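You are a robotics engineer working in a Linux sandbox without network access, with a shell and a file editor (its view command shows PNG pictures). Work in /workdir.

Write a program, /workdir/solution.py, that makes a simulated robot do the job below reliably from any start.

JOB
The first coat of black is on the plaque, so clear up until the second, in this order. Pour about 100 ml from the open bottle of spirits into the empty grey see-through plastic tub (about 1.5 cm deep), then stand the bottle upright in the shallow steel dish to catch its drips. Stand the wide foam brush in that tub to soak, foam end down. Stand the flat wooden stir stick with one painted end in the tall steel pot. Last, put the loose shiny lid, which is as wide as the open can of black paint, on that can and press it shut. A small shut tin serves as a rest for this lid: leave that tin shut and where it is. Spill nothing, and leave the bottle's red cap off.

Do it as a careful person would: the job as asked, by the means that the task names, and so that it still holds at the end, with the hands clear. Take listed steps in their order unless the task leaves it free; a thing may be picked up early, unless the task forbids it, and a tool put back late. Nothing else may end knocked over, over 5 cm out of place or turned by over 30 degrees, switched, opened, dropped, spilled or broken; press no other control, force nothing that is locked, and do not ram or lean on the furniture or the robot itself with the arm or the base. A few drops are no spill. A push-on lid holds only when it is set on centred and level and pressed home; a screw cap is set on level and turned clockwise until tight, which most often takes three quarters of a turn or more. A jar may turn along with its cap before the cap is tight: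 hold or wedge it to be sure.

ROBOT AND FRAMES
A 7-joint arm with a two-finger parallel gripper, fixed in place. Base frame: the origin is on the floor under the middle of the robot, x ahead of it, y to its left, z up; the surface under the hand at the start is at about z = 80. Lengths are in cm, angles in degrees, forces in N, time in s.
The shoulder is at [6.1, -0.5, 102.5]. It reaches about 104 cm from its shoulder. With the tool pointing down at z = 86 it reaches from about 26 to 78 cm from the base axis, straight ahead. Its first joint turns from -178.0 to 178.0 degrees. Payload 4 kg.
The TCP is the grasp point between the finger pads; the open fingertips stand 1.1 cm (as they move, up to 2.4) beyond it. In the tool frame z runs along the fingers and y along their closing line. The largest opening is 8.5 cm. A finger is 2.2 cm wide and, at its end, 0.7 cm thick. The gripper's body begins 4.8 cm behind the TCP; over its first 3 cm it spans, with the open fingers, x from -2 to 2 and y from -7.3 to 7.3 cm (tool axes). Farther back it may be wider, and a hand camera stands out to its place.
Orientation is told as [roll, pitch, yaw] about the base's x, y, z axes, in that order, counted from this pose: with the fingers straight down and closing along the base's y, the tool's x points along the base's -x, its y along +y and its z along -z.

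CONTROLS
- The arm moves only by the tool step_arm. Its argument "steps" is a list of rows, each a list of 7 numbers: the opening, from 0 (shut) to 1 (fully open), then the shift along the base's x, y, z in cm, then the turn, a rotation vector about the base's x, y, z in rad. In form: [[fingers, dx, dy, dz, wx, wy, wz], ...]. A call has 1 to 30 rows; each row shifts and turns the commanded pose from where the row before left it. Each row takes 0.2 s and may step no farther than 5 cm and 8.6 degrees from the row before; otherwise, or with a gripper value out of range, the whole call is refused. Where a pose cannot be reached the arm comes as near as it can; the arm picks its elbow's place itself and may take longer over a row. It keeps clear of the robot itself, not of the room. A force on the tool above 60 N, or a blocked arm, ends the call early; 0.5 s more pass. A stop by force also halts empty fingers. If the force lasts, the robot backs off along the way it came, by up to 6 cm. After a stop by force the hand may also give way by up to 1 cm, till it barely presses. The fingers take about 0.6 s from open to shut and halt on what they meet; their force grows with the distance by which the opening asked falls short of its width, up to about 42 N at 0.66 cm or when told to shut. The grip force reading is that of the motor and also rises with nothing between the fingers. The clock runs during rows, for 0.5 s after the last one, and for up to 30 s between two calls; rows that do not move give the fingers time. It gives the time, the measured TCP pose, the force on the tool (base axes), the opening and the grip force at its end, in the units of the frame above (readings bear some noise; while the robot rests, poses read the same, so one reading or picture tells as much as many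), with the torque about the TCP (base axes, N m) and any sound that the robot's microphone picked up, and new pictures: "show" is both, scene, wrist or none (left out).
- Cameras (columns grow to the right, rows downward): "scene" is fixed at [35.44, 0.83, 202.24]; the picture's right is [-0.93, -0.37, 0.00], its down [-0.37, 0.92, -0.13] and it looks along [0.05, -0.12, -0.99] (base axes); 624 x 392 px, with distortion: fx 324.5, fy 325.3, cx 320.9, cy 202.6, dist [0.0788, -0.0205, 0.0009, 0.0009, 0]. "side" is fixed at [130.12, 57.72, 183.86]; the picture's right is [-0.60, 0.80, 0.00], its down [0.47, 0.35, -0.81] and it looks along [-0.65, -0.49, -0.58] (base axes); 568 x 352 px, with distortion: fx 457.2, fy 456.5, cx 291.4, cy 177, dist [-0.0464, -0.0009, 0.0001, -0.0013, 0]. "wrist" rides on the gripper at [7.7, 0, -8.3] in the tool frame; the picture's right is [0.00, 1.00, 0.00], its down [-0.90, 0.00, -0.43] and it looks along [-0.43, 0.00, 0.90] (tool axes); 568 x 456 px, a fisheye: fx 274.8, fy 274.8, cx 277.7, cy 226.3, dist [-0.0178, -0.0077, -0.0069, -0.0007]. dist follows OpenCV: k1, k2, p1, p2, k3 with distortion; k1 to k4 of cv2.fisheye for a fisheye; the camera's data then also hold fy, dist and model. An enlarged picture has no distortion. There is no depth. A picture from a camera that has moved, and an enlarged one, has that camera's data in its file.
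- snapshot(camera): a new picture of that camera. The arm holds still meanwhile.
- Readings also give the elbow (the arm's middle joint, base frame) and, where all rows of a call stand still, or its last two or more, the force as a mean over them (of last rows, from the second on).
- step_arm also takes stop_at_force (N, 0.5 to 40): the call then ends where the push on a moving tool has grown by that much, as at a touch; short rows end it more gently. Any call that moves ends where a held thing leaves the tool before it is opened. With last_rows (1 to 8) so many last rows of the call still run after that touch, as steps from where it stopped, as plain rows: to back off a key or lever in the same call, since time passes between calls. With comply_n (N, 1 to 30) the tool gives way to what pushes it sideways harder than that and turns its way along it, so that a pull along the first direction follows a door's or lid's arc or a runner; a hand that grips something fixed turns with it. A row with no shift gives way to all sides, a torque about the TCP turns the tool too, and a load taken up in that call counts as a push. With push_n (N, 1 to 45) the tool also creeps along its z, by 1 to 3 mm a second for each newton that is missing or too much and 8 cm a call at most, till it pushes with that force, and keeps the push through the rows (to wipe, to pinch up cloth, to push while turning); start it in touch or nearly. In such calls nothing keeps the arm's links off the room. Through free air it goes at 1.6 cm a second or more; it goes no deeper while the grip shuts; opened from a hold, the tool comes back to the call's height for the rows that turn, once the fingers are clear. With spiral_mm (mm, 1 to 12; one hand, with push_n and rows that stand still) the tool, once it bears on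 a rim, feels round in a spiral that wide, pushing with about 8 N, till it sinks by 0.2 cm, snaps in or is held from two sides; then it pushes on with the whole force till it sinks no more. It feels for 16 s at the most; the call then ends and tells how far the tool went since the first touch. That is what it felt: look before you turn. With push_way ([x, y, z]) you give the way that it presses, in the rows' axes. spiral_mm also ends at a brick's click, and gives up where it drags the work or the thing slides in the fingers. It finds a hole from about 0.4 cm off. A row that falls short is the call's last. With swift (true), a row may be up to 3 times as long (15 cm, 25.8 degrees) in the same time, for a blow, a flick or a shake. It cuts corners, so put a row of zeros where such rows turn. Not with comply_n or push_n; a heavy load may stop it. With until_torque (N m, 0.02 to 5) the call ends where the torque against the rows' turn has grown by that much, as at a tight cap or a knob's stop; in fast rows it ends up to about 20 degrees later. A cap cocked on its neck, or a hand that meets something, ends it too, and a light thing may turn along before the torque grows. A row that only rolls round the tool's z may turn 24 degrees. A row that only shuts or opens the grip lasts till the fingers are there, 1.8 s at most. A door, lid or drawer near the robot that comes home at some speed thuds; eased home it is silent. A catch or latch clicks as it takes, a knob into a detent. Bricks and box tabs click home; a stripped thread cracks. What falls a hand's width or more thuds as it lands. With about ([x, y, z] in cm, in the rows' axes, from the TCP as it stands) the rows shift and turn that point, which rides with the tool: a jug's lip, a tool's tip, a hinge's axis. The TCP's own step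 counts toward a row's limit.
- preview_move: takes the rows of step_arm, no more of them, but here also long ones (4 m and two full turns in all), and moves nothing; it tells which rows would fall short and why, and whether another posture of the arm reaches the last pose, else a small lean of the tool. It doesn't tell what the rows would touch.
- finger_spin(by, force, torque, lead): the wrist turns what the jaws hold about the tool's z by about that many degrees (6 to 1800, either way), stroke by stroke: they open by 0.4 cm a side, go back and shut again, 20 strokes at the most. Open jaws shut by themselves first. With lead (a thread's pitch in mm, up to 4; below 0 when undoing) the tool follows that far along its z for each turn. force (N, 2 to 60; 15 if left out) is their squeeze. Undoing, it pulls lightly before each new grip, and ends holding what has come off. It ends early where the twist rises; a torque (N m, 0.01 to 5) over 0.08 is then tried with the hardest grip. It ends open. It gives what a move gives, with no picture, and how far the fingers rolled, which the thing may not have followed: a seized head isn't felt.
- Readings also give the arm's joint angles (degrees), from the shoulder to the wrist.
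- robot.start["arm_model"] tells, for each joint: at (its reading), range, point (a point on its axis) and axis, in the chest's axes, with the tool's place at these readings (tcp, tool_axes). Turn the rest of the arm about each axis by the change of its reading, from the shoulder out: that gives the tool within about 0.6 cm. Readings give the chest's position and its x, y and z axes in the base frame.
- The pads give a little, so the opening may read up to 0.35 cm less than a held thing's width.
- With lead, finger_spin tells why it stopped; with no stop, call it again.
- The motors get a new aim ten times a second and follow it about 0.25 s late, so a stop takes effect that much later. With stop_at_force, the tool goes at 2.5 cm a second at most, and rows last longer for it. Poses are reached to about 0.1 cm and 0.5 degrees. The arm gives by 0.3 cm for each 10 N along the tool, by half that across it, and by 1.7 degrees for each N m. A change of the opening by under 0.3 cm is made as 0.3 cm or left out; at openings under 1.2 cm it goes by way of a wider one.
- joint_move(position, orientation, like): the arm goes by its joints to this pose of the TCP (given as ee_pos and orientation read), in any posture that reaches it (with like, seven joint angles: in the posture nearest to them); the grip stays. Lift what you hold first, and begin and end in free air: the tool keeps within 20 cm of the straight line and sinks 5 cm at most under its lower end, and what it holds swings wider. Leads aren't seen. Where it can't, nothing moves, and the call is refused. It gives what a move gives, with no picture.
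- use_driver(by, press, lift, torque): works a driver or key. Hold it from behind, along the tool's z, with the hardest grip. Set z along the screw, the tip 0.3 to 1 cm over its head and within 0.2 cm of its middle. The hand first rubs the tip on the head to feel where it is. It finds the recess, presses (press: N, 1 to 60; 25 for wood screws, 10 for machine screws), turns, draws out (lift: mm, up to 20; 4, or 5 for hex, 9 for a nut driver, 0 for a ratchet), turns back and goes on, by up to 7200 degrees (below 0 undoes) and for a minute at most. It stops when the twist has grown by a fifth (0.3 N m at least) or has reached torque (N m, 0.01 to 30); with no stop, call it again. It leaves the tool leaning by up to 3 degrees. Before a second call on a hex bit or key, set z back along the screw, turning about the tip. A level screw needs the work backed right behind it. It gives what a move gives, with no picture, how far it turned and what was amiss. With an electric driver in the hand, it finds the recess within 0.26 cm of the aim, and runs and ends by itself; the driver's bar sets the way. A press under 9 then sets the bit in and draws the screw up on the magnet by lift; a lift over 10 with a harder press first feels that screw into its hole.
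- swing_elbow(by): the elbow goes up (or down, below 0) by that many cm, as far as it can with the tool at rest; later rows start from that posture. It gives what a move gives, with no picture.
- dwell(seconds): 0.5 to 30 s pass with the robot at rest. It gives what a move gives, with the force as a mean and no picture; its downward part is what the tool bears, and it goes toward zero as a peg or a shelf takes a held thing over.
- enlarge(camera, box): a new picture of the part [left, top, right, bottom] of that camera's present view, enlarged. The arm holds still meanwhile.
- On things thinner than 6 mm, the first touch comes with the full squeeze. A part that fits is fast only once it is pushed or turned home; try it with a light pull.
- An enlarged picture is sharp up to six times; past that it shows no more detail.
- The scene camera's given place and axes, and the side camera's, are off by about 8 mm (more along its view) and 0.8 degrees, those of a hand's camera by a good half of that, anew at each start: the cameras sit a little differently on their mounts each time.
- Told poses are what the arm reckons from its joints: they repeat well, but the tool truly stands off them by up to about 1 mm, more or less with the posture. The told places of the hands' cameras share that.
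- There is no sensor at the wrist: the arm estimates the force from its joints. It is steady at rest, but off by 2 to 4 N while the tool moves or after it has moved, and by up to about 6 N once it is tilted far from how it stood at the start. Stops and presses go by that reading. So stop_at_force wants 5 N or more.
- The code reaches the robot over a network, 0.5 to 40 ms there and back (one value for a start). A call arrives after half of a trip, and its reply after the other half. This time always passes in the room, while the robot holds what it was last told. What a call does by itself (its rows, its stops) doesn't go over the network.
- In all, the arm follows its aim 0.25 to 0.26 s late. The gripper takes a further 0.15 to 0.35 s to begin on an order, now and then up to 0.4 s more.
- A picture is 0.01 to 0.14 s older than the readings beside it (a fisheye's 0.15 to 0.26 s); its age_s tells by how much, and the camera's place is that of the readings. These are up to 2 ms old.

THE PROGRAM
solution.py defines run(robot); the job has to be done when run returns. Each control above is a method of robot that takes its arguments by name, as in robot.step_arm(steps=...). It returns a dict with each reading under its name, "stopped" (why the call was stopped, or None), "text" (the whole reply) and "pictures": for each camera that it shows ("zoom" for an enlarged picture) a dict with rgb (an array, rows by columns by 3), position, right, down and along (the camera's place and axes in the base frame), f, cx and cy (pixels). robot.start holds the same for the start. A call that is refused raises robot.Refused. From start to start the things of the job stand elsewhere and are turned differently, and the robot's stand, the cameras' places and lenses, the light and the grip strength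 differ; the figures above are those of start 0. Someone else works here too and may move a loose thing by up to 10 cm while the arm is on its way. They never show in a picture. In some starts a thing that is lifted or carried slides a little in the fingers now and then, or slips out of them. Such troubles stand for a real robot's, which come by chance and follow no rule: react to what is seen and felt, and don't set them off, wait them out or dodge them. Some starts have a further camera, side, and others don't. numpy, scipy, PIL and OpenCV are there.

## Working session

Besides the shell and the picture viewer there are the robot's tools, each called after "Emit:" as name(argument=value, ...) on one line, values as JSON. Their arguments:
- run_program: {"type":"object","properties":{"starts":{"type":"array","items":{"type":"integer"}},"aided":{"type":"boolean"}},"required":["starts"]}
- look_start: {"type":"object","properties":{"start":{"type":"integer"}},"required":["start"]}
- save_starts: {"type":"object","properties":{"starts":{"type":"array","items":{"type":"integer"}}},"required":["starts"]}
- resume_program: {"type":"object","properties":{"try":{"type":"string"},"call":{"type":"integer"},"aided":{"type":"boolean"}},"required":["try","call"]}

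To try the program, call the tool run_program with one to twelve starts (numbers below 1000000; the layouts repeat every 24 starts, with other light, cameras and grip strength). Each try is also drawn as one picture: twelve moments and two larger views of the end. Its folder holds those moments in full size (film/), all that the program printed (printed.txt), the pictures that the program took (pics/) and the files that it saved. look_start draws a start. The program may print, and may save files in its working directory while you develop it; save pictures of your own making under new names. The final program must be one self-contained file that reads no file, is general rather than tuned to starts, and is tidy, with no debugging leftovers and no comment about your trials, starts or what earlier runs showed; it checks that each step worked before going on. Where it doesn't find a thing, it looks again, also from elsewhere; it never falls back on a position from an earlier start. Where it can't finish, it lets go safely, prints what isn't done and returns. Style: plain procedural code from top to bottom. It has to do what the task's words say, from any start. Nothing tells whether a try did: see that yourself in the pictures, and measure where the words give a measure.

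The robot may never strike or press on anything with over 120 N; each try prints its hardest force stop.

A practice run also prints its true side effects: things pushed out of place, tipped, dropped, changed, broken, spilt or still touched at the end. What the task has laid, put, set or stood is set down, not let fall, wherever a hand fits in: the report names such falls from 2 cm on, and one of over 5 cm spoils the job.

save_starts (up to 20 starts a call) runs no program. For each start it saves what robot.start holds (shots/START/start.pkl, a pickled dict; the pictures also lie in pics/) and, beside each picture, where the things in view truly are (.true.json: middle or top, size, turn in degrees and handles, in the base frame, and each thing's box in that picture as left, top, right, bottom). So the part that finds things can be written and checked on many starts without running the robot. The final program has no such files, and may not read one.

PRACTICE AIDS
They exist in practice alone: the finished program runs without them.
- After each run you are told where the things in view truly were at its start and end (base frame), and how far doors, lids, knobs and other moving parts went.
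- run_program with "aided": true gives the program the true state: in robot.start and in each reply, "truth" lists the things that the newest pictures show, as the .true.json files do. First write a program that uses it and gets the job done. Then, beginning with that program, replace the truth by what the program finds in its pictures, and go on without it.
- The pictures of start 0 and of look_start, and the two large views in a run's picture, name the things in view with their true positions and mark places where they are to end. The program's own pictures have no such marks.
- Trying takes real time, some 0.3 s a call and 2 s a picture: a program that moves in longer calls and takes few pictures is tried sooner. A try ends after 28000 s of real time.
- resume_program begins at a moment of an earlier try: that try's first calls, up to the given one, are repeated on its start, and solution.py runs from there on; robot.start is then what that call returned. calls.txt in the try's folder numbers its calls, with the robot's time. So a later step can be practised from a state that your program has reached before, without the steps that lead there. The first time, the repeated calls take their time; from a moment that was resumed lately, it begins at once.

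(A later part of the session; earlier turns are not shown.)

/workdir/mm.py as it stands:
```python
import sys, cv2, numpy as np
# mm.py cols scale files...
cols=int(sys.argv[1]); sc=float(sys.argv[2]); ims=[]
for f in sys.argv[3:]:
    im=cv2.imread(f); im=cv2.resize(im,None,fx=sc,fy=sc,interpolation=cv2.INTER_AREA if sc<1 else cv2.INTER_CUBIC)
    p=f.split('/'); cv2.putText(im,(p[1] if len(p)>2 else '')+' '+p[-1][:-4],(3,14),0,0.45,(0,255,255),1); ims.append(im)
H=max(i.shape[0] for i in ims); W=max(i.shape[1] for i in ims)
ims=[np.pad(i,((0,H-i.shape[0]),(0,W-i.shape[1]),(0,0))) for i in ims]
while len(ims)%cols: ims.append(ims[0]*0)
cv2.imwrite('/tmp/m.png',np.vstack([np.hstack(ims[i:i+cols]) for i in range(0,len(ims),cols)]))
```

Emit:
run_program(starts=[48,50,51,52,53,54,55,56], aided=true)

```text
start 48: the program ran to its end; ended at 417 s after 315 calls; force stops 0; side effects: none; picture: runs/024_start48/film.png
truly, at the start (base frame, cm): spirits bottle middle [59.1, 28.1, 92.1], turned -37.0 degrees; rinsing tub middle [55.2, 4.0, 84.7], turned 128.0 degrees; dish top [30.5, 14.7, 80.4], turned -19.0 degrees; wide foam brush middle [61.3, -28.2, 80.8], turned -114.0 degrees; stir stick middle [46.0, -2.0, 80.2], turned -90.0 degrees; brush pot middle [27.5, -49.2, 85.2], turned -129.0 degrees; black enamel can middle [80.4, -13.8, 85.4], turned -111.0 degrees; steel parts dish middle [30.5, 14.7, 82.0], turned -19.0 degrees; black enamel can lid middle [38.0, -25.0, 87.9], turned -90.0 degrees; lid middle [50.0, 30.0, 81.1], turned -90.0 degrees; small enamel tin middle [38.0, -25.0, 83.5], turned -90.0 degrees
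truly, at the end (base frame, cm): spirits bottle middle [30.4, 14.8, 92.5], turned -63.0 degrees; rinsing tub middle [54.5, 3.0, 85.6], turned 129.0 degrees; dish top [30.5, 14.7, 80.4], turned -19.0 degrees; wide foam brush middle [54.9, 4.0, 91.1], turned -26.0 degrees; stir stick middle [25.2, -53.4, 93.2], turned 62.0 degrees; brush pot middle [27.5, -49.2, 85.2], turned -129.0 degrees; black enamel can middle [81.2, -13.3, 85.4], turned -111.0 degrees; black enamel can lid middle [80.7, -14.1, 91.2], turned -75.0 degrees; paint can key middle [100.0, -10.2, 80.3], turned -90.0 degrees; wide foam brush head middle [55.0, 3.9, 82.7]; dust rag middle [80.2, 23.3, 80.3], its own corners [[65.9, 36.0, 80.3], [67.3, 10.0, 80.4], [93.6, 11.2, 80.3], [92.1, 37.1, 80.4]], 100% lying open
truly, parts that move: turntable tray turns from 0 (shut) to 360 (open) degrees: -0 at the start, -0 to -0 on the way, -0 at the end

start 50: the program ran to its end; ended at 216 s after 173 calls; force stops 0; side effects: none; picture: runs/024_start50/film.png
truly, at the start (base frame, cm): spirits bottle middle [60.4, 52.6, 92.1], turned 118.0 degrees; rinsing tub middle [64.1, 17.1, 84.7], turned -16.0 degrees; dish top [33.5, 36.2, 80.4], turned -177.0 degrees; wide foam brush middle [53.0, -0.4, 80.8], turned 57.0 degrees; stir stick middle [48.0, 28.6, 80.2], turned 79.0 degrees; brush pot middle [31.8, -12.4, 85.2], turned -108.0 degrees; black enamel can middle [85.1, 6.7, 85.4], turned -48.0 degrees; black enamel can lid middle [38.0, 5.0, 87.9], turned -90.0 degrees; turntable tray middle [58.4, -33.9, 85.1], turned to -0.0 degrees (shut 0.0, open 360.0); small enamel tin middle [38.0, 5.0, 83.5], turned -90.0 degrees; wide foam brush head middle [57.6, 6.5, 81.1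]
truly, at the end (base frame, cm): spirits bottle middle [33.5, 36.1, 92.5], turned 82.0 degrees; rinsing tub middle [64.1, 17.1, 84.7], turned -16.0 degrees; wide foam brush middle [53.0, -0.4, 80.8], turned 57.0 degrees; stir stick middle [48.0, 28.6, 80.2], turned 79.0 degrees; brush pot middle [31.8, -12.4, 85.2], turned -108.0 degrees; black enamel can middle [85.1, 6.7, 85.4], turned -48.0 degrees; steel parts dish middle [33.5, 36.2, 82.0], turned -177.0 degrees; lid middle [50.0, 60.0, 81.1], turned -90.0 degrees; black enamel can lid middle [38.0, 5.0, 87.9], turned -90.0 degrees; small enamel tin middle [38.0, 5.0, 83.5], turned -90.0 degrees
truly, parts that move: turntable tray turns from 0 (shut) to 360 (open) degrees: -0 at the start, -0 to -0 on the way, -0 at the end

start 51: the program ran to its end; ended at 354 s after 263 calls; force stops 0; side effects: none; picture: runs/024_start51/film.png
truly, at the start (base frame, cm): spirits bottle middle [67.9, -15.7, 92.1], turned -141.0 degrees; rinsing tub middle [61.2, -27.3, 84.7], turned 145.0 degrees; dish top [49.8, 3.4, 80.4], turned -31.0 degrees; wide foam brush middle [42.7, -41.5, 80.8], turned 4.0 degrees; stir stick middle [52.3, -19.8, 80.2], turned -135.0 degrees; brush pot middle [7.8, -33.9, 85.2], turned -28.0 degrees; black enamel can middle [63.3, -55.6, 85.4], turned -50.0 degrees; black enamel can lid middle [30.4, -30.4, 87.9], turned -135.0 degrees; small enamel tin middle [30.4, -30.4, 83.5], turned -135.0 degrees
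truly, at the end (base frame, cm): spirits bottle middle [49.8, 3.5, 92.5], turned -122.0 degrees; rinsing tub middle [60.5, -27.6, 85.3], turned 143.0 degrees; wide foam brush middle [62.0, -27.1, 91.1], turned 2.0 degrees; stir stick middle [3.5, -36.2, 93.1], turned 28.0 degrees; brush pot middle [7.8, -33.9, 85.2], turned -28.0 degrees; black enamel can middle [63.4, -55.7, 85.4], turned -50.0 degrees; black enamel can lid middle [63.4, -55.7, 90.8], turned -96.0 degrees; paint can key middle [84.8, -63.7, 80.3], turned -135.0 degrees; wide foam brush head middle [62.6, -27.1, 82.7]; lid middle [30.4, -30.4, 87.3], turned -135.0 degrees
truly, parts that move: left table drawer slides from 0 (shut) to 320 (open) mm: 0 at the start, 0 to 0 on the way, 0 at the end; middle table drawer slides from 0 (shut) to 320 (open) mm: 0 at the start, 0 to 0 on the way, 0 at the end; turntable tray turns from 0 (shut) to 360 (open) degrees: -0 at the start, -0 to -0 on the way, -0 at the end

start 52: the program ran to its end; ended at 366 s after 266 calls; force stops 0; side effects: none; picture: runs/024_start52/film.png
truly, at the start (base frame, cm): spirits bottle middle [77.7, -8.4, 92.1], turned 46.0 degrees; rinsing tub middle [60.3, -27.4, 84.7], turned 48.0 degrees; dish top [52.5, 12.8, 80.4], turned 60.0 degrees; wide foam brush middle [42.3, -36.1, 80.8], turned 22.0 degrees; stir stick middle [53.7, -10.6, 80.2], turned -136.0 degrees; brush pot middle [1.3, -39.6, 85.2], turned -170.0 degrees; black enamel can middle [58.7, -48.1, 85.4], turned -13.0 degrees; black enamel can lid middle [26.9, -26.9, 87.9], turned -135.0 degrees; small enamel tin middle [26.9, -26.9, 83.5], turned -135.0 degrees; wide foam brush head middle [50.1, -33.0, 81.1]
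truly, at the end (base frame, cm): spirits bottle middle [52.6, 12.8, 92.5], turned 38.0 degrees; rinsing tub middle [61.6, -26.6, 85.9], turned 54.0 degrees; dish top [52.5, 12.8, 80.4], turned 60.0 degrees; wide foam brush middle [65.1, -25.5, 90.6], turned -157.0 degrees; stir stick middle [-2.7, -42.3, 93.1], turned 34.0 degrees; brush pot middle [1.3, -39.6, 85.2], turned -170.0 degrees; black enamel can middle [59.8, -48.4, 85.4], turned -13.0 degrees; black enamel can lid middle [58.8, -48.1, 91.2], turned -155.0 degrees; wide foam brush head middle [61.7, -26.9, 83.1]; paint can key middle [81.2, -60.2, 80.3], turned -135.0 degrees; lid middle [26.9, -26.9, 87.3], turned -135.0 degrees; small enamel tin middle [26.9, -26.9, 83.5], turned -135.0 degrees
truly, parts that move: left table drawer slides from 0 (shut) to 320 (open) mm: 0 at the start, 0 to 0 on the way, 0 at the end; turntable tray turns from 0 (shut) to 360 (open) degrees: -0 at the start, -0 to -0 on the way, -0 at the end

start 53: the program ran to its end; ended at 364 s after 280 calls; force stops 0; side effects: none; picture: runs/024_start53/film.png
truly, at the start (base frame, cm): spirits bottle middle [60.5, -26.8, 92.1], turned 147.0 degrees; rinsing tub middle [50.1, -35.1, 84.7], turned -95.0 degrees; dish top [53.0, 14.2, 80.4], turned -121.0 degrees; wide foam brush middle [25.0, -44.6, 80.8], turned -166.0 degrees; stir stick middle [45.3, -19.8, 80.2], turned -135.0 degrees; brush pot middle [4.6, -49.1, 85.2], turned -72.0 degrees; black enamel can middle [57.4, -63.3, 85.4], turned 53.0 degrees; black enamel can lid middle [23.3, -30.4, 87.9], turned -135.0 degrees; small enamel tin middle [23.3, -30.4, 83.5], turned -135.0 degrees; wide foam brush head middle [16.9, -46.6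, 81.1]
truly, at the end (base frame, cm): spirits bottle middle [53.1, 14.3, 92.5], turned -155.0 degrees; rinsing tub middle [49.4, -35.3, 85.4], turned -94.0 degrees; dish top [53.0, 14.2, 80.4], turned -121.0 degrees; wide foam brush middle [50.6, -35.0, 91.1], turned -169.0 degrees; stir stick middle [0.4, -51.6, 93.1], turned 31.0 degrees; brush pot middle [4.6, -49.1, 85.2], turned -72.0 degrees; black enamel can middle [58.5, -63.8, 85.4], turned 53.0 degrees; black enamel can lid middle [57.7, -63.4, 91.2], turned -149.0 degrees; paint can key middle [77.7, -63.7, 80.3], turned -135.0 degrees; wide foam brush head middle [50.2, -35.1, 82.7]; half-painted plaque middle [26.7, -84.6, 82.8], turned -113.0 degrees; scrap pine board middle [28.2, -84.8, 80.9], turned -113.0 degrees
truly, parts that move: desk fan speed dial turns from 0 (shut) to 120 (open) degrees: 0 at the start, 0 to 0 on the way, 0 at the end; left table drawer slides from 0 (shut) to 320 (open) mm: 0 at the start, 0 to 0 on the way, 0 at the end; turntable tray turns from 0 (shut) to 360 (open) degrees: -0 at the start, -0 to -0 on the way, -0 at the end

start 54: the program ran to its end; ended at 364 s after 271 calls; force stops 0; side effects: none; picture: runs/024_start54/film.png
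truly, at the start (base frame, cm): spirits bottle middle [57.6, -25.4, 92.1], turned 134.0 degrees; rinsing tub middle [46.9, -31.3, 84.7], turned -20.0 degrees; dish top [57.6, 2.8, 80.4], turned 49.0 degrees; wide foam brush middle [23.0, -53.4, 80.8], turned 29.0 degrees; stir stick middle [33.1, -32.0, 80.2], turned 140.0 degrees; brush pot middle [5.2, -43.4, 85.2], turned 22.0 degrees; black enamel can middle [59.7, -63.6, 85.4], turned -64.0 degrees; steel parts dish middle [57.6, 2.8, 82.0], turned 49.0 degrees; black enamel can lid middle [19.8, -33.9, 87.9], turned -135.0 degrees; lid middle [67.2, -3.5, 81.1], turned -135.0 degrees; small enamel tin middle [19.8, -33.9, 83.5], turned -135.0 degrees
truly, at the end (base frame, cm): spirits bottle middle [57.6, 2.8, 92.5], turned -167.0 degrees; rinsing tub middle [47.5, -31.2, 85.0], turned -21.0 degrees; dish top [57.6, 2.8, 80.4], turned 49.0 degrees; wide foam brush middle [51.1, -30.4, 91.0], turned -167.0 degrees; stir stick middle [0.9, -45.6, 93.1], turned 27.0 degrees; brush pot middle [5.2, -43.4, 85.2], turned 22.0 degrees; black enamel can middle [59.7, -63.7, 85.4], turned -64.0 degrees; black enamel can lid middle [59.7, -63.7, 90.8], turned -61.0 degrees; paint can key middle [74.1, -67.3, 80.3], turned -135.0 degrees; wide foam brush head middle [48.3, -31.0, 83.2]
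truly, parts that move: desk fan vanes turns from 0 (shut) to 180 (open) degrees: 0 at the start, 0 to 0 on the way, 0 at the end; turntable tray turns from 0 (shut) to 360 (open) degrees: -0 at the start, -0 to -0 on the way, -0 at the end; desk fan speed dial turns from 0 (shut) to 120 (open) degrees: 0 at the start, 0 to 0 on the way, 0 at the end

start 55: the program ran to its end; ended at 398 s after 294 calls; force stops 0; side effects: none; picture: runs/024_start55/film.png
truly, at the start (base frame, cm): spirits bottle middle [64.8, -13.0, 92.1], turned 39.0 degrees; rinsing tub middle [56.9, -26.6, 84.7], turned -76.0 degrees; dish top [47.7, 6.4, 80.4], turned 97.0 degrees; wide foam brush middle [20.7, -53.0, 80.8], turned -168.0 degrees; stir stick middle [41.2, -25.7, 80.2], turned -134.0 degrees; brush pot middle [4.7, -31.5, 85.2], turned -72.0 degrees; black enamel can middle [49.4, -53.8, 85.4], turned -121.0 degrees; black enamel can lid middle [23.3, -30.4, 87.9], turned -135.0 degrees; steel parts dish middle [47.7, 6.4, 82.0], turned 97.0 degrees; small enamel tin middle [23.3, -30.4, 83.5], turned -135.0 degrees
truly, at the end (base frame, cm): spirits bottle middle [47.8, 6.4, 92.5], turned 45.0 degrees; rinsing tub middle [56.9, -26.6, 84.7], turned -76.0 degrees; wide foam brush middle [60.8, -24.7, 89.9], turned -151.0 degrees; stir stick middle [0.5, -34.0, 93.1], turned 31.0 degrees; brush pot middle [4.7, -31.5, 85.2], turned -72.0 degrees; black enamel can middle [49.5, -54.9, 85.4], turned -122.0 degrees; black enamel can lid middle [49.3, -53.9, 91.2], turned -72.0 degrees; wide foam brush head middle [56.4, -27.1, 83.2]; paint can key middle [77.7, -63.7, 80.3], turned -135.0 degrees; lid middle [23.3, -30.4, 87.3], turned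 -135.0 degrees; small enamel tin middle [23.3, -30.4, 83.5], turned -135.0 degrees; half-painted plaque middle [26.7, -84.6, 82.8], turned -113.0 degrees
truly, parts that move: left table drawer slides from 0 (shut) to 320 (open) mm: 0 at the start, 0 to 0 on the way, 0 at the end; turntable tray turns from 0 (shut) to 360 (open) degrees: 0 at the start, 0 to 0 on the way, 0 at the end; middle table drawer slides from 0 (shut) to 320 (open) mm: 0 at the start, 0 to 0 on the way, 0 at the end

start 56: the program ran to its end; ended at 386 s after 293 calls; force stops 0; side effects: none; picture: runs/024_start56/film.png
truly, at the start (base frame, cm): spirits bottle middle [69.0, -12.0, 92.1], turned -135.0 degrees; rinsing tub middle [58.3, -25.1, 84.7], turned 16.0 degrees; dish top [49.6, 12.7, 80.4], turned -158.0 degrees; wide foam brush middle [36.8, -40.6, 80.8], turned -163.0 degrees; stir stick middle [48.8, -16.3, 80.2], turned -135.0 degrees; brush pot middle [9.3, -33.9, 85.2], turned -19.0 degrees; black enamel can middle [71.8, -51.4, 85.4], turned 1.0 degrees; black enamel can lid middle [26.9, -26.9, 87.9], turned -135.0 degrees; small enamel tin middle [26.9, -26.9, 83.5], turned -135.0 degrees; wide foam brush head middle [28.8, -43.1, 81.1]
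truly, at the end (base frame, cm): spirits bottle middle [49.6, 12.6, 92.5], turned -123.0 degrees; rinsing tub middle [57.3, -25.6, 85.6], turned 15.0 degrees; dish top [49.6, 12.7, 80.4], turned -158.0 degrees; wide foam brush middle [57.8, -25.7, 91.1], turned 19.0 degrees; stir stick middle [5.0, -36.3, 93.1], turned 28.0 degrees; brush pot middle [9.2, -33.9, 85.2], turned -19.0 degrees; black enamel can middle [72.9, -51.6, 85.4], turned 1.0 degrees; black enamel can lid middle [71.9, -51.4, 91.2], turned -46.0 degrees; paint can key middle [81.2, -60.2, 80.3], turned -135.0 degrees; wide foam brush head middle [58.1, -25.5, 82.7]; desk fan vanes middle [112.5, -50.6, 106.5], turned to 0.0 degrees (shut 0.0, open 180.0); dust rag middle [90.9, -22.5, 80.3], its own corners [[89.7, -3.4, 80.3], [72.4, -22.8, 80.4], [91.8, -40.6, 80.3], [109.1, -21.2, 80.4]], 100% lying open; desk fan speed dial middle [109.8, -51.5, 84.7], turned to 0.0 degrees (shut 0.0, open 120.0)
truly, parts that move: left table drawer slides from 0 (shut) to 320 (open) mm: 0 at the start, 0 to 0 on the way, 0 at the end; middle table drawer slides from 0 (shut) to 320 (open) mm: 0 at the start, 0 to 0 on the way, 0 at the end; turntable tray turns from 0 (shut) to 360 (open) degrees: -0 at the start, -0 to -0 on the way, -0 at the end; desk fan vanes turns from 0 (shut) to 180 (open) degrees: 0 at the start, 0 to 0 on the way, 0 at the end; desk fan speed dial turns from 0 (shut) to 120 (open) degrees: 0 at the start, 0 to 0 on the way, 0 at the end
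```

```bash
cd /workdir; for d in runs/024*; do echo "== $d"; grep -v "^  pour\|^plan\|^  hold\|peeked\|^{\|^done" $d/out.txt | sed 's/array//g' | cut -c1-210; done
```

```text
== runs/024_start48
poured 103 fill 261 line 1.5695315271580317
poured 102 fill 246 line 1.8142415998085402
bottle stands 1.6205704376552599 [-0.1  0. ]
in hand brush 0.56 {'middle': ([ 2.73, -0.03,  3.94]), 'along': ([0.85, 0.  , 0.53])} [2.34 0.03 4.01] [ 0.83 -0.01  0.56]
lowered brush -1.46
stands brush 0.38 [56.5   6.8  89.32] [-0.34 -0.66 -0.67] tip [-2.79 -5.03  1.41]
in hand stick 0.79 {'middle': ([10.56, -0.  ,  5.08]), 'along': ([0.97, 0.  , 0.24])} [11.03 -0.05  5.25] [ 0.95 -0.01  0.31]
lowered stick -0.43
stands stick 0.67 [ 25.41 -53.03  93.54] [ 0.23  0.43 -0.87] tip [1.38 2.63 0.47]
lid in hand [0.26 0.13] can [0.11 0.13] 2 [ 80.45 -13.77] [ 71.46 -19.93  96.25]
lid laid -0.05
lid on can [-0.14 -0.18] 0.75
press 0.3 18 None [ 0.07 -0.03  0.18] [-5.5, 0.8, 17.7]
press 0.3 25 None [ 0.09 -0.04  0.16] [-8.7, 1.4, 24.7]
Trying to shut the can: the lid has not snapped home.
Not done: shut the can.
== runs/024_start50
poured 101 fill 372 line 1.8818888392532063
bottle stands 1.5198777247558992 [-0.18 -0.15]
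Trying to stand the brush in the tub: no clear way for a change of posture.
Trying to stand the brush in the tub: no clear way for a change of posture.
Trying to stand the brush in the tub: no clear way for a change of posture.
Trying to stand the brush in the tub: no clear way for a change of posture.
Trying to stand the brush in the tub: no clear way for a change of posture.
Trying to stand the brush in the tub: no clear way for a change of posture.
Trying to stand the brush in the tub: no clear way for a change of posture.
Trying to stand the brush in the tub: no clear way for a change of posture.
Not done: stand the brush in the tub; stand the stick in the pot; shut the can.
== runs/024_start51
poured 104 fill 342 line 1.7501895542472277
bottle stands 1.5978837566554462 [ 0.2  -0.18]
in hand brush 0.71 {'middle': ([ 1.58, -0.02,  2.34]), 'along': ([ 0.95, -0.  ,  0.3 ])} [1.3  0.03 1.88] [0.97 0.01 0.23]
lowered brush -1.39
stands brush 0.38 [ 64.96 -26.18  90.71] [-0.61 -0.21 -0.77] tip [-3.42 -1.29  1.65]
in hand stick 0.53 {'middle': ([ 9.98, -0.  ,  2.19]), 'along': ([1.  , 0.  , 0.01])} [10.07  0.02  1.94] [ 1.    0.   -0.01]
lowered stick 0.22
stands stick 0.71 [  3.74 -36.07  93.33] [ 0.49  0.26 -0.83] tip [3.2  1.69 0.84]
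lid in hand [-0.05 -0.12] can [ 0.1  -0.03] 2 [ 63.28 -55.59] [ 57.57 -46.26  96.2 ]
lid laid 0.02
lid on can [ 0.26 -0.35] 0.75
press 0.06 18 snap [-0.03 -0.08 -0.1 ] [-5.8, 3.5, 17.2]
All done.
== runs/024_start52
poured 105 fill 333 line 2.0357237816466953
bottle stands 1.802203682827704 [0.04 0.25]
in hand brush 0.67 {'middle': ([ 2.7 , -0.01,  3.88]), 'along': ([ 0.84, -0.  ,  0.54])} [2.66 0.04 4.02] [0.85 0.02 0.53]
lowered brush -1.41
stands brush 0.71 [ 65.14 -25.38  90.81] [-0.41 -0.17 -0.9 ] tip [-0.    0.11  0.23]
in hand stick 0.71 {'middle': ([ 3.98, -0.01,  2.06]), 'along': ([1.  , 0.  , 0.01])} [3.92 0.06 2.  ] [ 1.    0.   -0.01]
lowered stick 0.21
stands stick 0.71 [ -2.52 -42.35  93.39] [ 0.46  0.31 -0.83] tip [2.96 1.96 0.87]
lid in hand [ 0.22 -0.08] can [ 0.12 -0.04] 2 [ 58.71 -48.09] [ 48.09 -45.76  96.21]
lid laid -0.05
lid on can [0.05 0.07] 0.0
press 0.35 18 None [ 0.12 -0.09  0.27] [-1.9, 4.2, 16.8]
press 0.35 25 None [ 0.2  -0.1   0.22] [-3.1, 5.2, 24.4]
Trying to shut the can: the lid has not snapped home.
Not done: shut the can.
== runs/024_start53
poured 103 fill 263 line 1.92391593283794
bottle stands 1.4992957033779686 [ 0.43 -0.13]
in hand brush 0.63 {'middle': ([ 2.71, -0.  ,  3.87]), 'along': ([ 0.84, -0.  ,  0.54])} [2.43 0.1  3.96] [ 0.84 -0.01  0.54]
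lowered brush -1.43
stands brush 0.41 [ 52.7  -34.35  88.11] [-0.73 -0.17 -0.66] tip [-6.04 -1.3   0.34]
in hand stick 0.65 {'middle': ([3.99, 0.02, 2.02]), 'along': ([1., 0., 0.])} [3.96 0.02 1.8 ] [ 1.   -0.   -0.01]
lowered stick 0.34
stands stick 0.7 [  0.57 -51.51  93.43] [ 0.46  0.28 -0.84] tip [2.86 1.74 0.8 ]
lid in hand [0.03 0.04] can [0.06 0.01] 2 [ 57.42 -63.26] [ 47.23 -59.38  96.25]
lid laid -0.07
lid on can [ 0.84 -0.37] 0.75
press 0.38 18 None [ 0.01 -0.01  0.32] [-2.9, 4.7, 17.1]
press 0.38 25 None [ 0.05 -0.12  0.28] [-6.1, 4.6, 24.5]
Trying to shut the can: the lid has not snapped home.
Not done: shut the can.
== runs/024_start54
poured 103 fill 278 line 1.7479052069387528
bottle stands 1.7796887222539342 [-0.15  0.16]
in hand brush 0.64 {'middle': ([ 3.98, -0.01,  1.32]), 'along': ([ 1.  , -0.  , -0.06])} [4.95 0.07 1.66] [ 1.    0.   -0.03]
lowered brush -1.4
stands brush 0.65 [ 51.05 -30.32  91.15] [-0.32 -0.08 -0.94] tip [ 0.37 -0.01  0.03]
in hand stick 0.66 {'middle': ([-1.95, -0.  ,  2.03]), 'along': ([-1., -0.,  0.])} [-2.13  0.06  2.16] [-1.   -0.01 -0.01]
lowered stick -0.04
stands stick 0.72 [  1.02 -45.55  93.17] [ 0.5   0.26 -0.83] tip [3.18 1.76 0.78]
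lid in hand [0.05 0.24] can [0.14 0.02] 2 [ 59.77 -63.54] [ 52.77 -55.2   96.22]
lid laid -0.15
lid on can [ 0.09 -0.38] 0.75
press -0.08 18 snap [ 0.07 -0.08 -0.26] [-4.8, 5.7, 18.0]
All done.
== runs/024_start55
poured 103 fill 292 line None
bottle stands 1.414224807013302 [ 0.05 -0.04]
in hand brush 0.74 {'middle': ([ 2.74, -0.02,  3.89]), 'along': ([ 0.84, -0.  ,  0.55])} [ 2.76 -0.02  3.9 ] [ 0.84 -0.    0.55]
lowered brush -0.92
stands brush 0.78 [ 60.7  -24.64  90.12] [-0.54 -0.3  -0.79] tip [-2.59 -1.54  0.82]
Trying to stand the stick in the pot: a move ended early (stopped in row 4: the held thing left the tool; the commanded pose is now the measured one).
in hand stick 0.58 {'middle': ([ 1.99, -0.03,  2.08]), 'along': ([ 1.  , -0.  ,  0.01])} [ 1.96 -0.05  1.88] [ 1.  0. -0.]
lowered stick 0.23
stands stick 0.67 [  0.78 -33.89  93.25] [ 0.46  0.28 -0.84] tip [2.84 1.91 0.61]
lid in hand [ 0.05 -0.  ] can [ 0.08 -0.01] 2 [ 49.53 -53.71] [ 47.76 -42.92  96.27]
lid laid -0.03
lid on can [-0.15  0.06] 0.0
press 0.38 18 None [ 0.02 -0.04  0.33] [-1.7, 5.3, 17.2]
press 0.38 25 None [ 0.03 -0.04  0.31] [-2.6, 6.3, 24.1]
Trying to shut the can: the lid has not snapped home.
Not done: shut the can.
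== runs/024_start56
poured 102 fill 274 line 1.8005950886789284
bottle stands 1.5269006909473672 [ 0.27 -0.29]
in hand brush 0.59 {'middle': ([ 2.74, -0.02,  3.87]), 'along': ([0.84, 0.  , 0.54])} [ 2.2  -0.02  3.97] [0.83 0.03 0.56]
lowered brush -1.41
stands brush 0.41 [ 60.79 -25.01  89.6 ] [-0.61 -0.14 -0.78] tip [-4.85 -1.53  0.43]
in hand stick 0.54 {'middle': ([ 5.99, -0.01,  2.05]), 'along': ([ 1.,  0., -0.])} [5.91 0.05 1.86] [ 1.    0.01 -0.01]
lowered stick 0.27
stands stick 0.78 [  4.98 -36.27  93.32] [ 0.48  0.26 -0.84] tip [2.82 1.64 0.75]
lid in hand [0.09 0.16] can [ 0.03 -0.09] 2 [ 71.9  -51.43] [ 61.09 -49.86  96.25]
lid laid -0.05
lid on can [ 0.9  -0.25] 0.75
press 0.35 18 None [ 0.06 -0.05  0.3 ] [-6.5, 2.4, 17.1]
press 0.35 25 None [ 0.07 -0.08  0.27] [-9.4, 4.9, 24.7]
Trying to shut the can: the lid has not snapped home.
Not done: shut the can.
```

View /workdir/runs/024_start52/film.png

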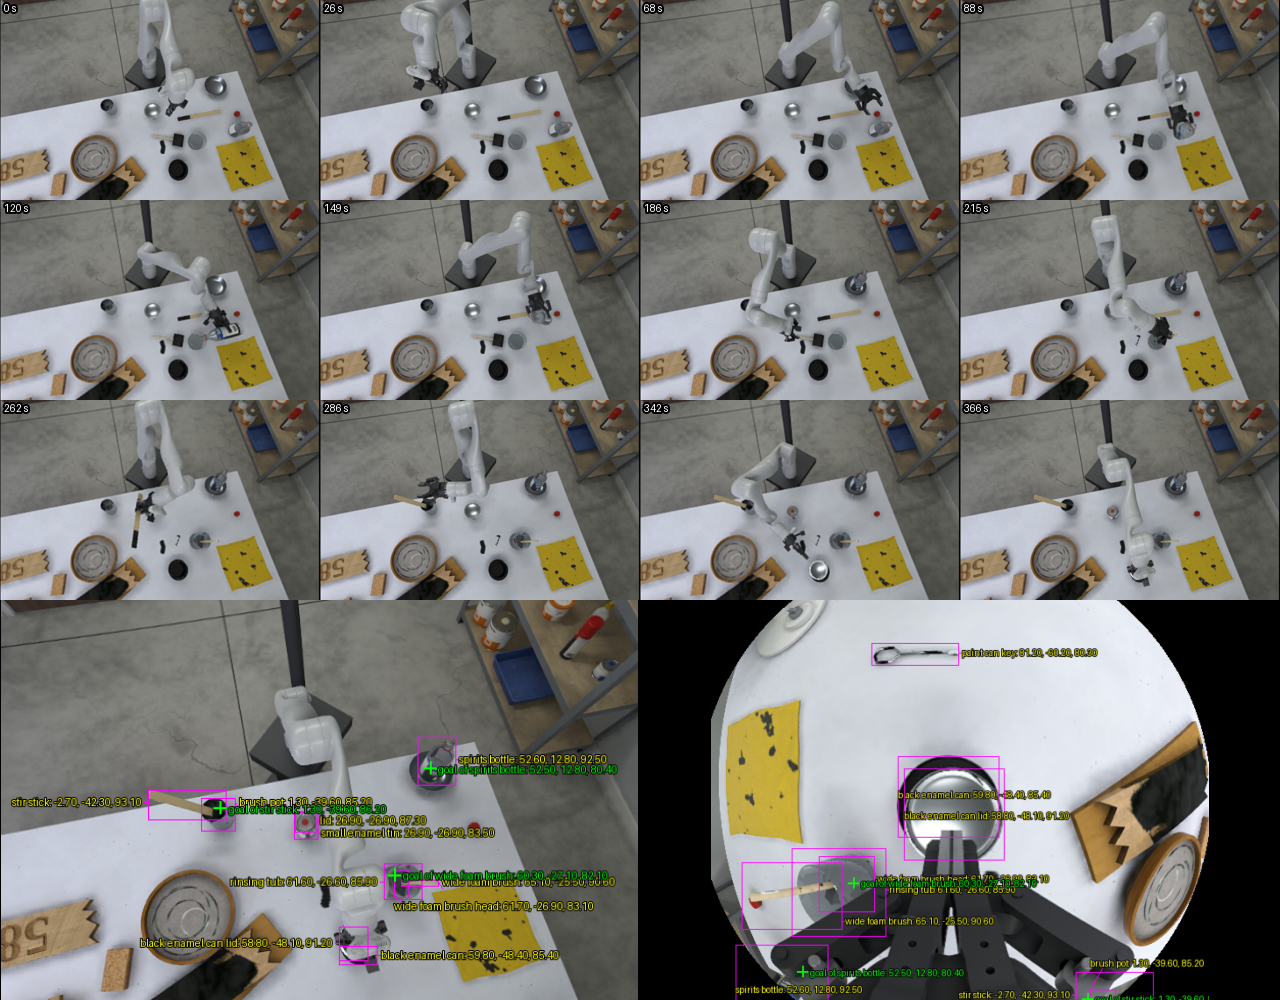

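```bash
cd /workdir && ls runs/024_start53/pics | tail -22; grep -n "" runs/024_start53/spy.txt | tail -32 | cut -c1-200
```

```text
265_side.json
265_side.png
268_wrist.json
268_wrist.png
269_scene.json
269_scene.png
270_side.json
270_side.png
278_wrist.json
278_wrist.png
279_scene.json
279_scene.png
280_side.json
280_side.png
281_zoom.json
281_zoom.png
282_zoom.json
282_zoom.png
301_wrist.json
301_wrist.png
302_zoom.json
302_zoom.png
199:# bring ('can',)
200:# plan 
201:242 step_arm t=320.3 p=[41.26, -57.14, 96.24] o=[-90.0, -0.5, 69.4] F=[2.3, 2.0, 4.2] gap=0.68 g=20.8 q=[-92, 58, -15, 101, -112, 70, 75]  
202:243 dwell t=321.3 p=[41.25, -57.13, 96.26] o=[-89.9, -0.5, 69.4] F=[2.26, 1.93, 4.32] gap=0.68 g=21.0 q=[-92, 58, -15, 102, -112, 70, 75]  
203:249 step_arm t=323.2 p=[49.63, -60.35, 94.25] o=[-89.9, -0.5, 69.1] F=[1.3, 3.4, 3.3] gap=0.68 g=21.2 q=[-84, 64, -17, 91, -118, 63, 74]  
204:250 step_arm t=324.3 p=[49.63, -60.32, 92.23] o=[-89.9, -0.5, 69.1] F=[4.4, 2.9, 1.2] gap=0.68 g=20.7 q=[-83, 66, -16, 90, -118, 64, 76]  
205:251 step_arm t=325.0 p=[49.63, -60.31, 92.23] o=[-90.2, 0.1, 69.1] F=[3.3, 1.9, 2.7] gap=0.68 g=21.2 q=[-83, 66, -16, 90, -118, 65, 76]  
206:252 step_arm t=327.3 p=[49.64, -60.3, 91.18] o=[-90.3, 0.1, 69.2] F=[2.4, 3.3, 3.8] gap=0.68 g=20.9 q=[-83, 68, -16, 89, -118, 65, 77] stopped in row 8: the force on the tool changed by as much as
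207:253 step_arm t=328.2 p=[49.63, -60.29, 91.22] o=[-90.2, 0.1, 69.2] F=[2.1, 3.2, 2.6] gap=0.68 g=20.5 q=[-83, 68, -16, 89, -118, 65, 77]  
208:254 step_arm t=329.9 p=[49.63, -60.28, 91.22] o=[-90.2, 0.1, 69.2] F=[2.36, 3.51, 2.74] gap=2.59 g=0.1 q=[-83, 68, -16, 89, -118, 65, 77]  
209:255 step_arm t=331.2 p=[46.83, -59.2, 91.29] o=[-90.2, 0.1, 69.2] F=[2.6, 0.8, 2.7] gap=2.59 g=0.2 q=[-86, 66, -15, 93, -116, 68, 78]  
210:256 step_arm t=332.9 p=[46.83, -59.2, 91.29] o=[-90.2, 0.1, 69.2] F=[2.61, 0.85, 2.49] gap=0.0 g=16.5 q=[-86, 66, -15, 93, -116, 68, 78]  
211:257 step_arm t=333.6 p=[47.13, -59.33, 91.91] o=[-90.0, 0.0, 69.2] F=[3.7, -0.2, 0.7] gap=0.0 g=16.5 q=[-85, 66, -15, 93, -117, 67, 77]  
212:258 step_arm t=334.3 p=[47.17, -59.32, 91.95] o=[-89.9, 0.0, 69.2] F=[3.8, 1.2, 1.9] gap=0.0 g=16.3 q=[-85, 66, -15, 93, -117, 67, 77]  
213:259 step_arm t=338.6 p=[50.6, -60.69, 91.92] o=[-89.9, 0.0, 69.2] F=[-0.4, 3.5, 1.5] gap=0.0 g=11.1 q=[-82, 67, -16, 88, -118, 64, 75]  
214:260 step_arm t=339.9 p=[47.72, -59.57, 91.97] o=[-89.9, 0.0, 69.2] F=[4.0, 3.2, 2.5] gap=0.0 g=16.6 q=[-84, 66, -15, 92, -117, 67, 77]  
215:# plan 
216:261 step_arm t=342.0 p=[47.73, -59.46, 105.92] o=[-89.8, 0.0, 69.2] F=[3.3, 1.6, 1.5] gap=0.0 g=15.5 q=[-86, 49, -17, 95, -115, 60, 63]  
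217:# press_lid 
218:# plan 
219:262 joint_move t=344.6 p=[46.75, -53.24, 145.5] o=[-100.1, 16.7, 66.8] F=[3.6, 1.6, 3.6] gap=0.0 g=15.9 q=[-84, 19, -14, 76, -101, 52, 30]  
220:263 joint_move t=348.0 p=[56.53, -55.29, 122.24] o=[-56.4, 31.8, 96.8] F=[2.5, 3.1, 3.8] gap=0.0 g=16.4 q=[-68, 34, -8, 57, -51, 54, 16]  
221:264 joint_move t=351.2 p=[57.17, -62.87, 105.77] o=[-0.2, 34.9, 129.2] F=[1.7, -0.1, 1.4] gap=0.0 g=15.8 q=[-51, 49, 2, 38, -2, 57, 1]  
222:265 dwell t=352.2 p=[57.15, -62.87, 105.79] o=[-0.2, 34.9, 129.2] F=[1.59, -0.21, 1.56] gap=0.0 g=16.9 q=[-51, 49, 2, 38, -2, 57, 1]  
223:268 step_arm t=354.0 p=[57.16, -62.93, 95.27] o=[-0.2, 34.9, 129.2] F=[0.7, -0.4, 2.8] gap=0.0 g=16.7 q=[-51, 52, 1, 53, -2, 40, 2]  
224:269 step_arm t=356.3 p=[57.1, -62.89, 94.15] o=[-0.2, 34.9, 129.2] F=[0.8, 0.6, 4.8] gap=0.0 g=16.3 q=[-51, 52, 1, 54, -2, 39, 2] stopped in row 9: the force on the tool changed by as much as was 
225:270 step_arm t=358.4 p=[57.14, -62.92, 94.09] o=[-0.2, 35.7, 129.2] F=[-2.5, 3.85, 14.41] gap=0.0 g=11.2 q=[-51, 52, 1, 56, -2, 37, 2]  
226:271 step_arm t=360.5 p=[57.18, -63.03, 94.05] o=[-0.1, 36.5, 129.2] F=[-5.36, 4.84, 22.13] gap=0.0 g=11.7 q=[-50, 52, 1, 56, -2, 36, 2]  
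227:272 step_arm t=361.4 p=[57.22, -63.01, 94.12] o=[0.1, 35.8, 129.3] F=[0.6, -1.6, 8.2] gap=0.0 g=10.8 q=[-50, 52, 2, 55, -2, 37, 2]  
228:273 step_arm t=362.7 p=[57.03, -62.82, 105.05] o=[0.2, 34.2, 128.9] F=[2.1, 0.4, -0.3] gap=0.0 g=15.9 q=[-50, 50, 3, 39, -2, 58, 1]  
229:# recover 
230:274 dwell t=363.7 p=[57.04, -62.84, 105.09] o=[0.2, 34.3, 128.9] F=[1.3, 0.25, 2.9] gap=0.0 g=16.3 q=[-50, 50, 3, 39, -2, 57, 1]  
```

```bash
cd /workdir && python mm.py 3 1 runs/024_start53/pics/281_zoom.png runs/024_start53/pics/282_zoom.png runs/024_start53/pics/302_zoom.png $(ls runs/024_start52/pics/*zoom.png | tail -3)
```

```text
(no output)
```

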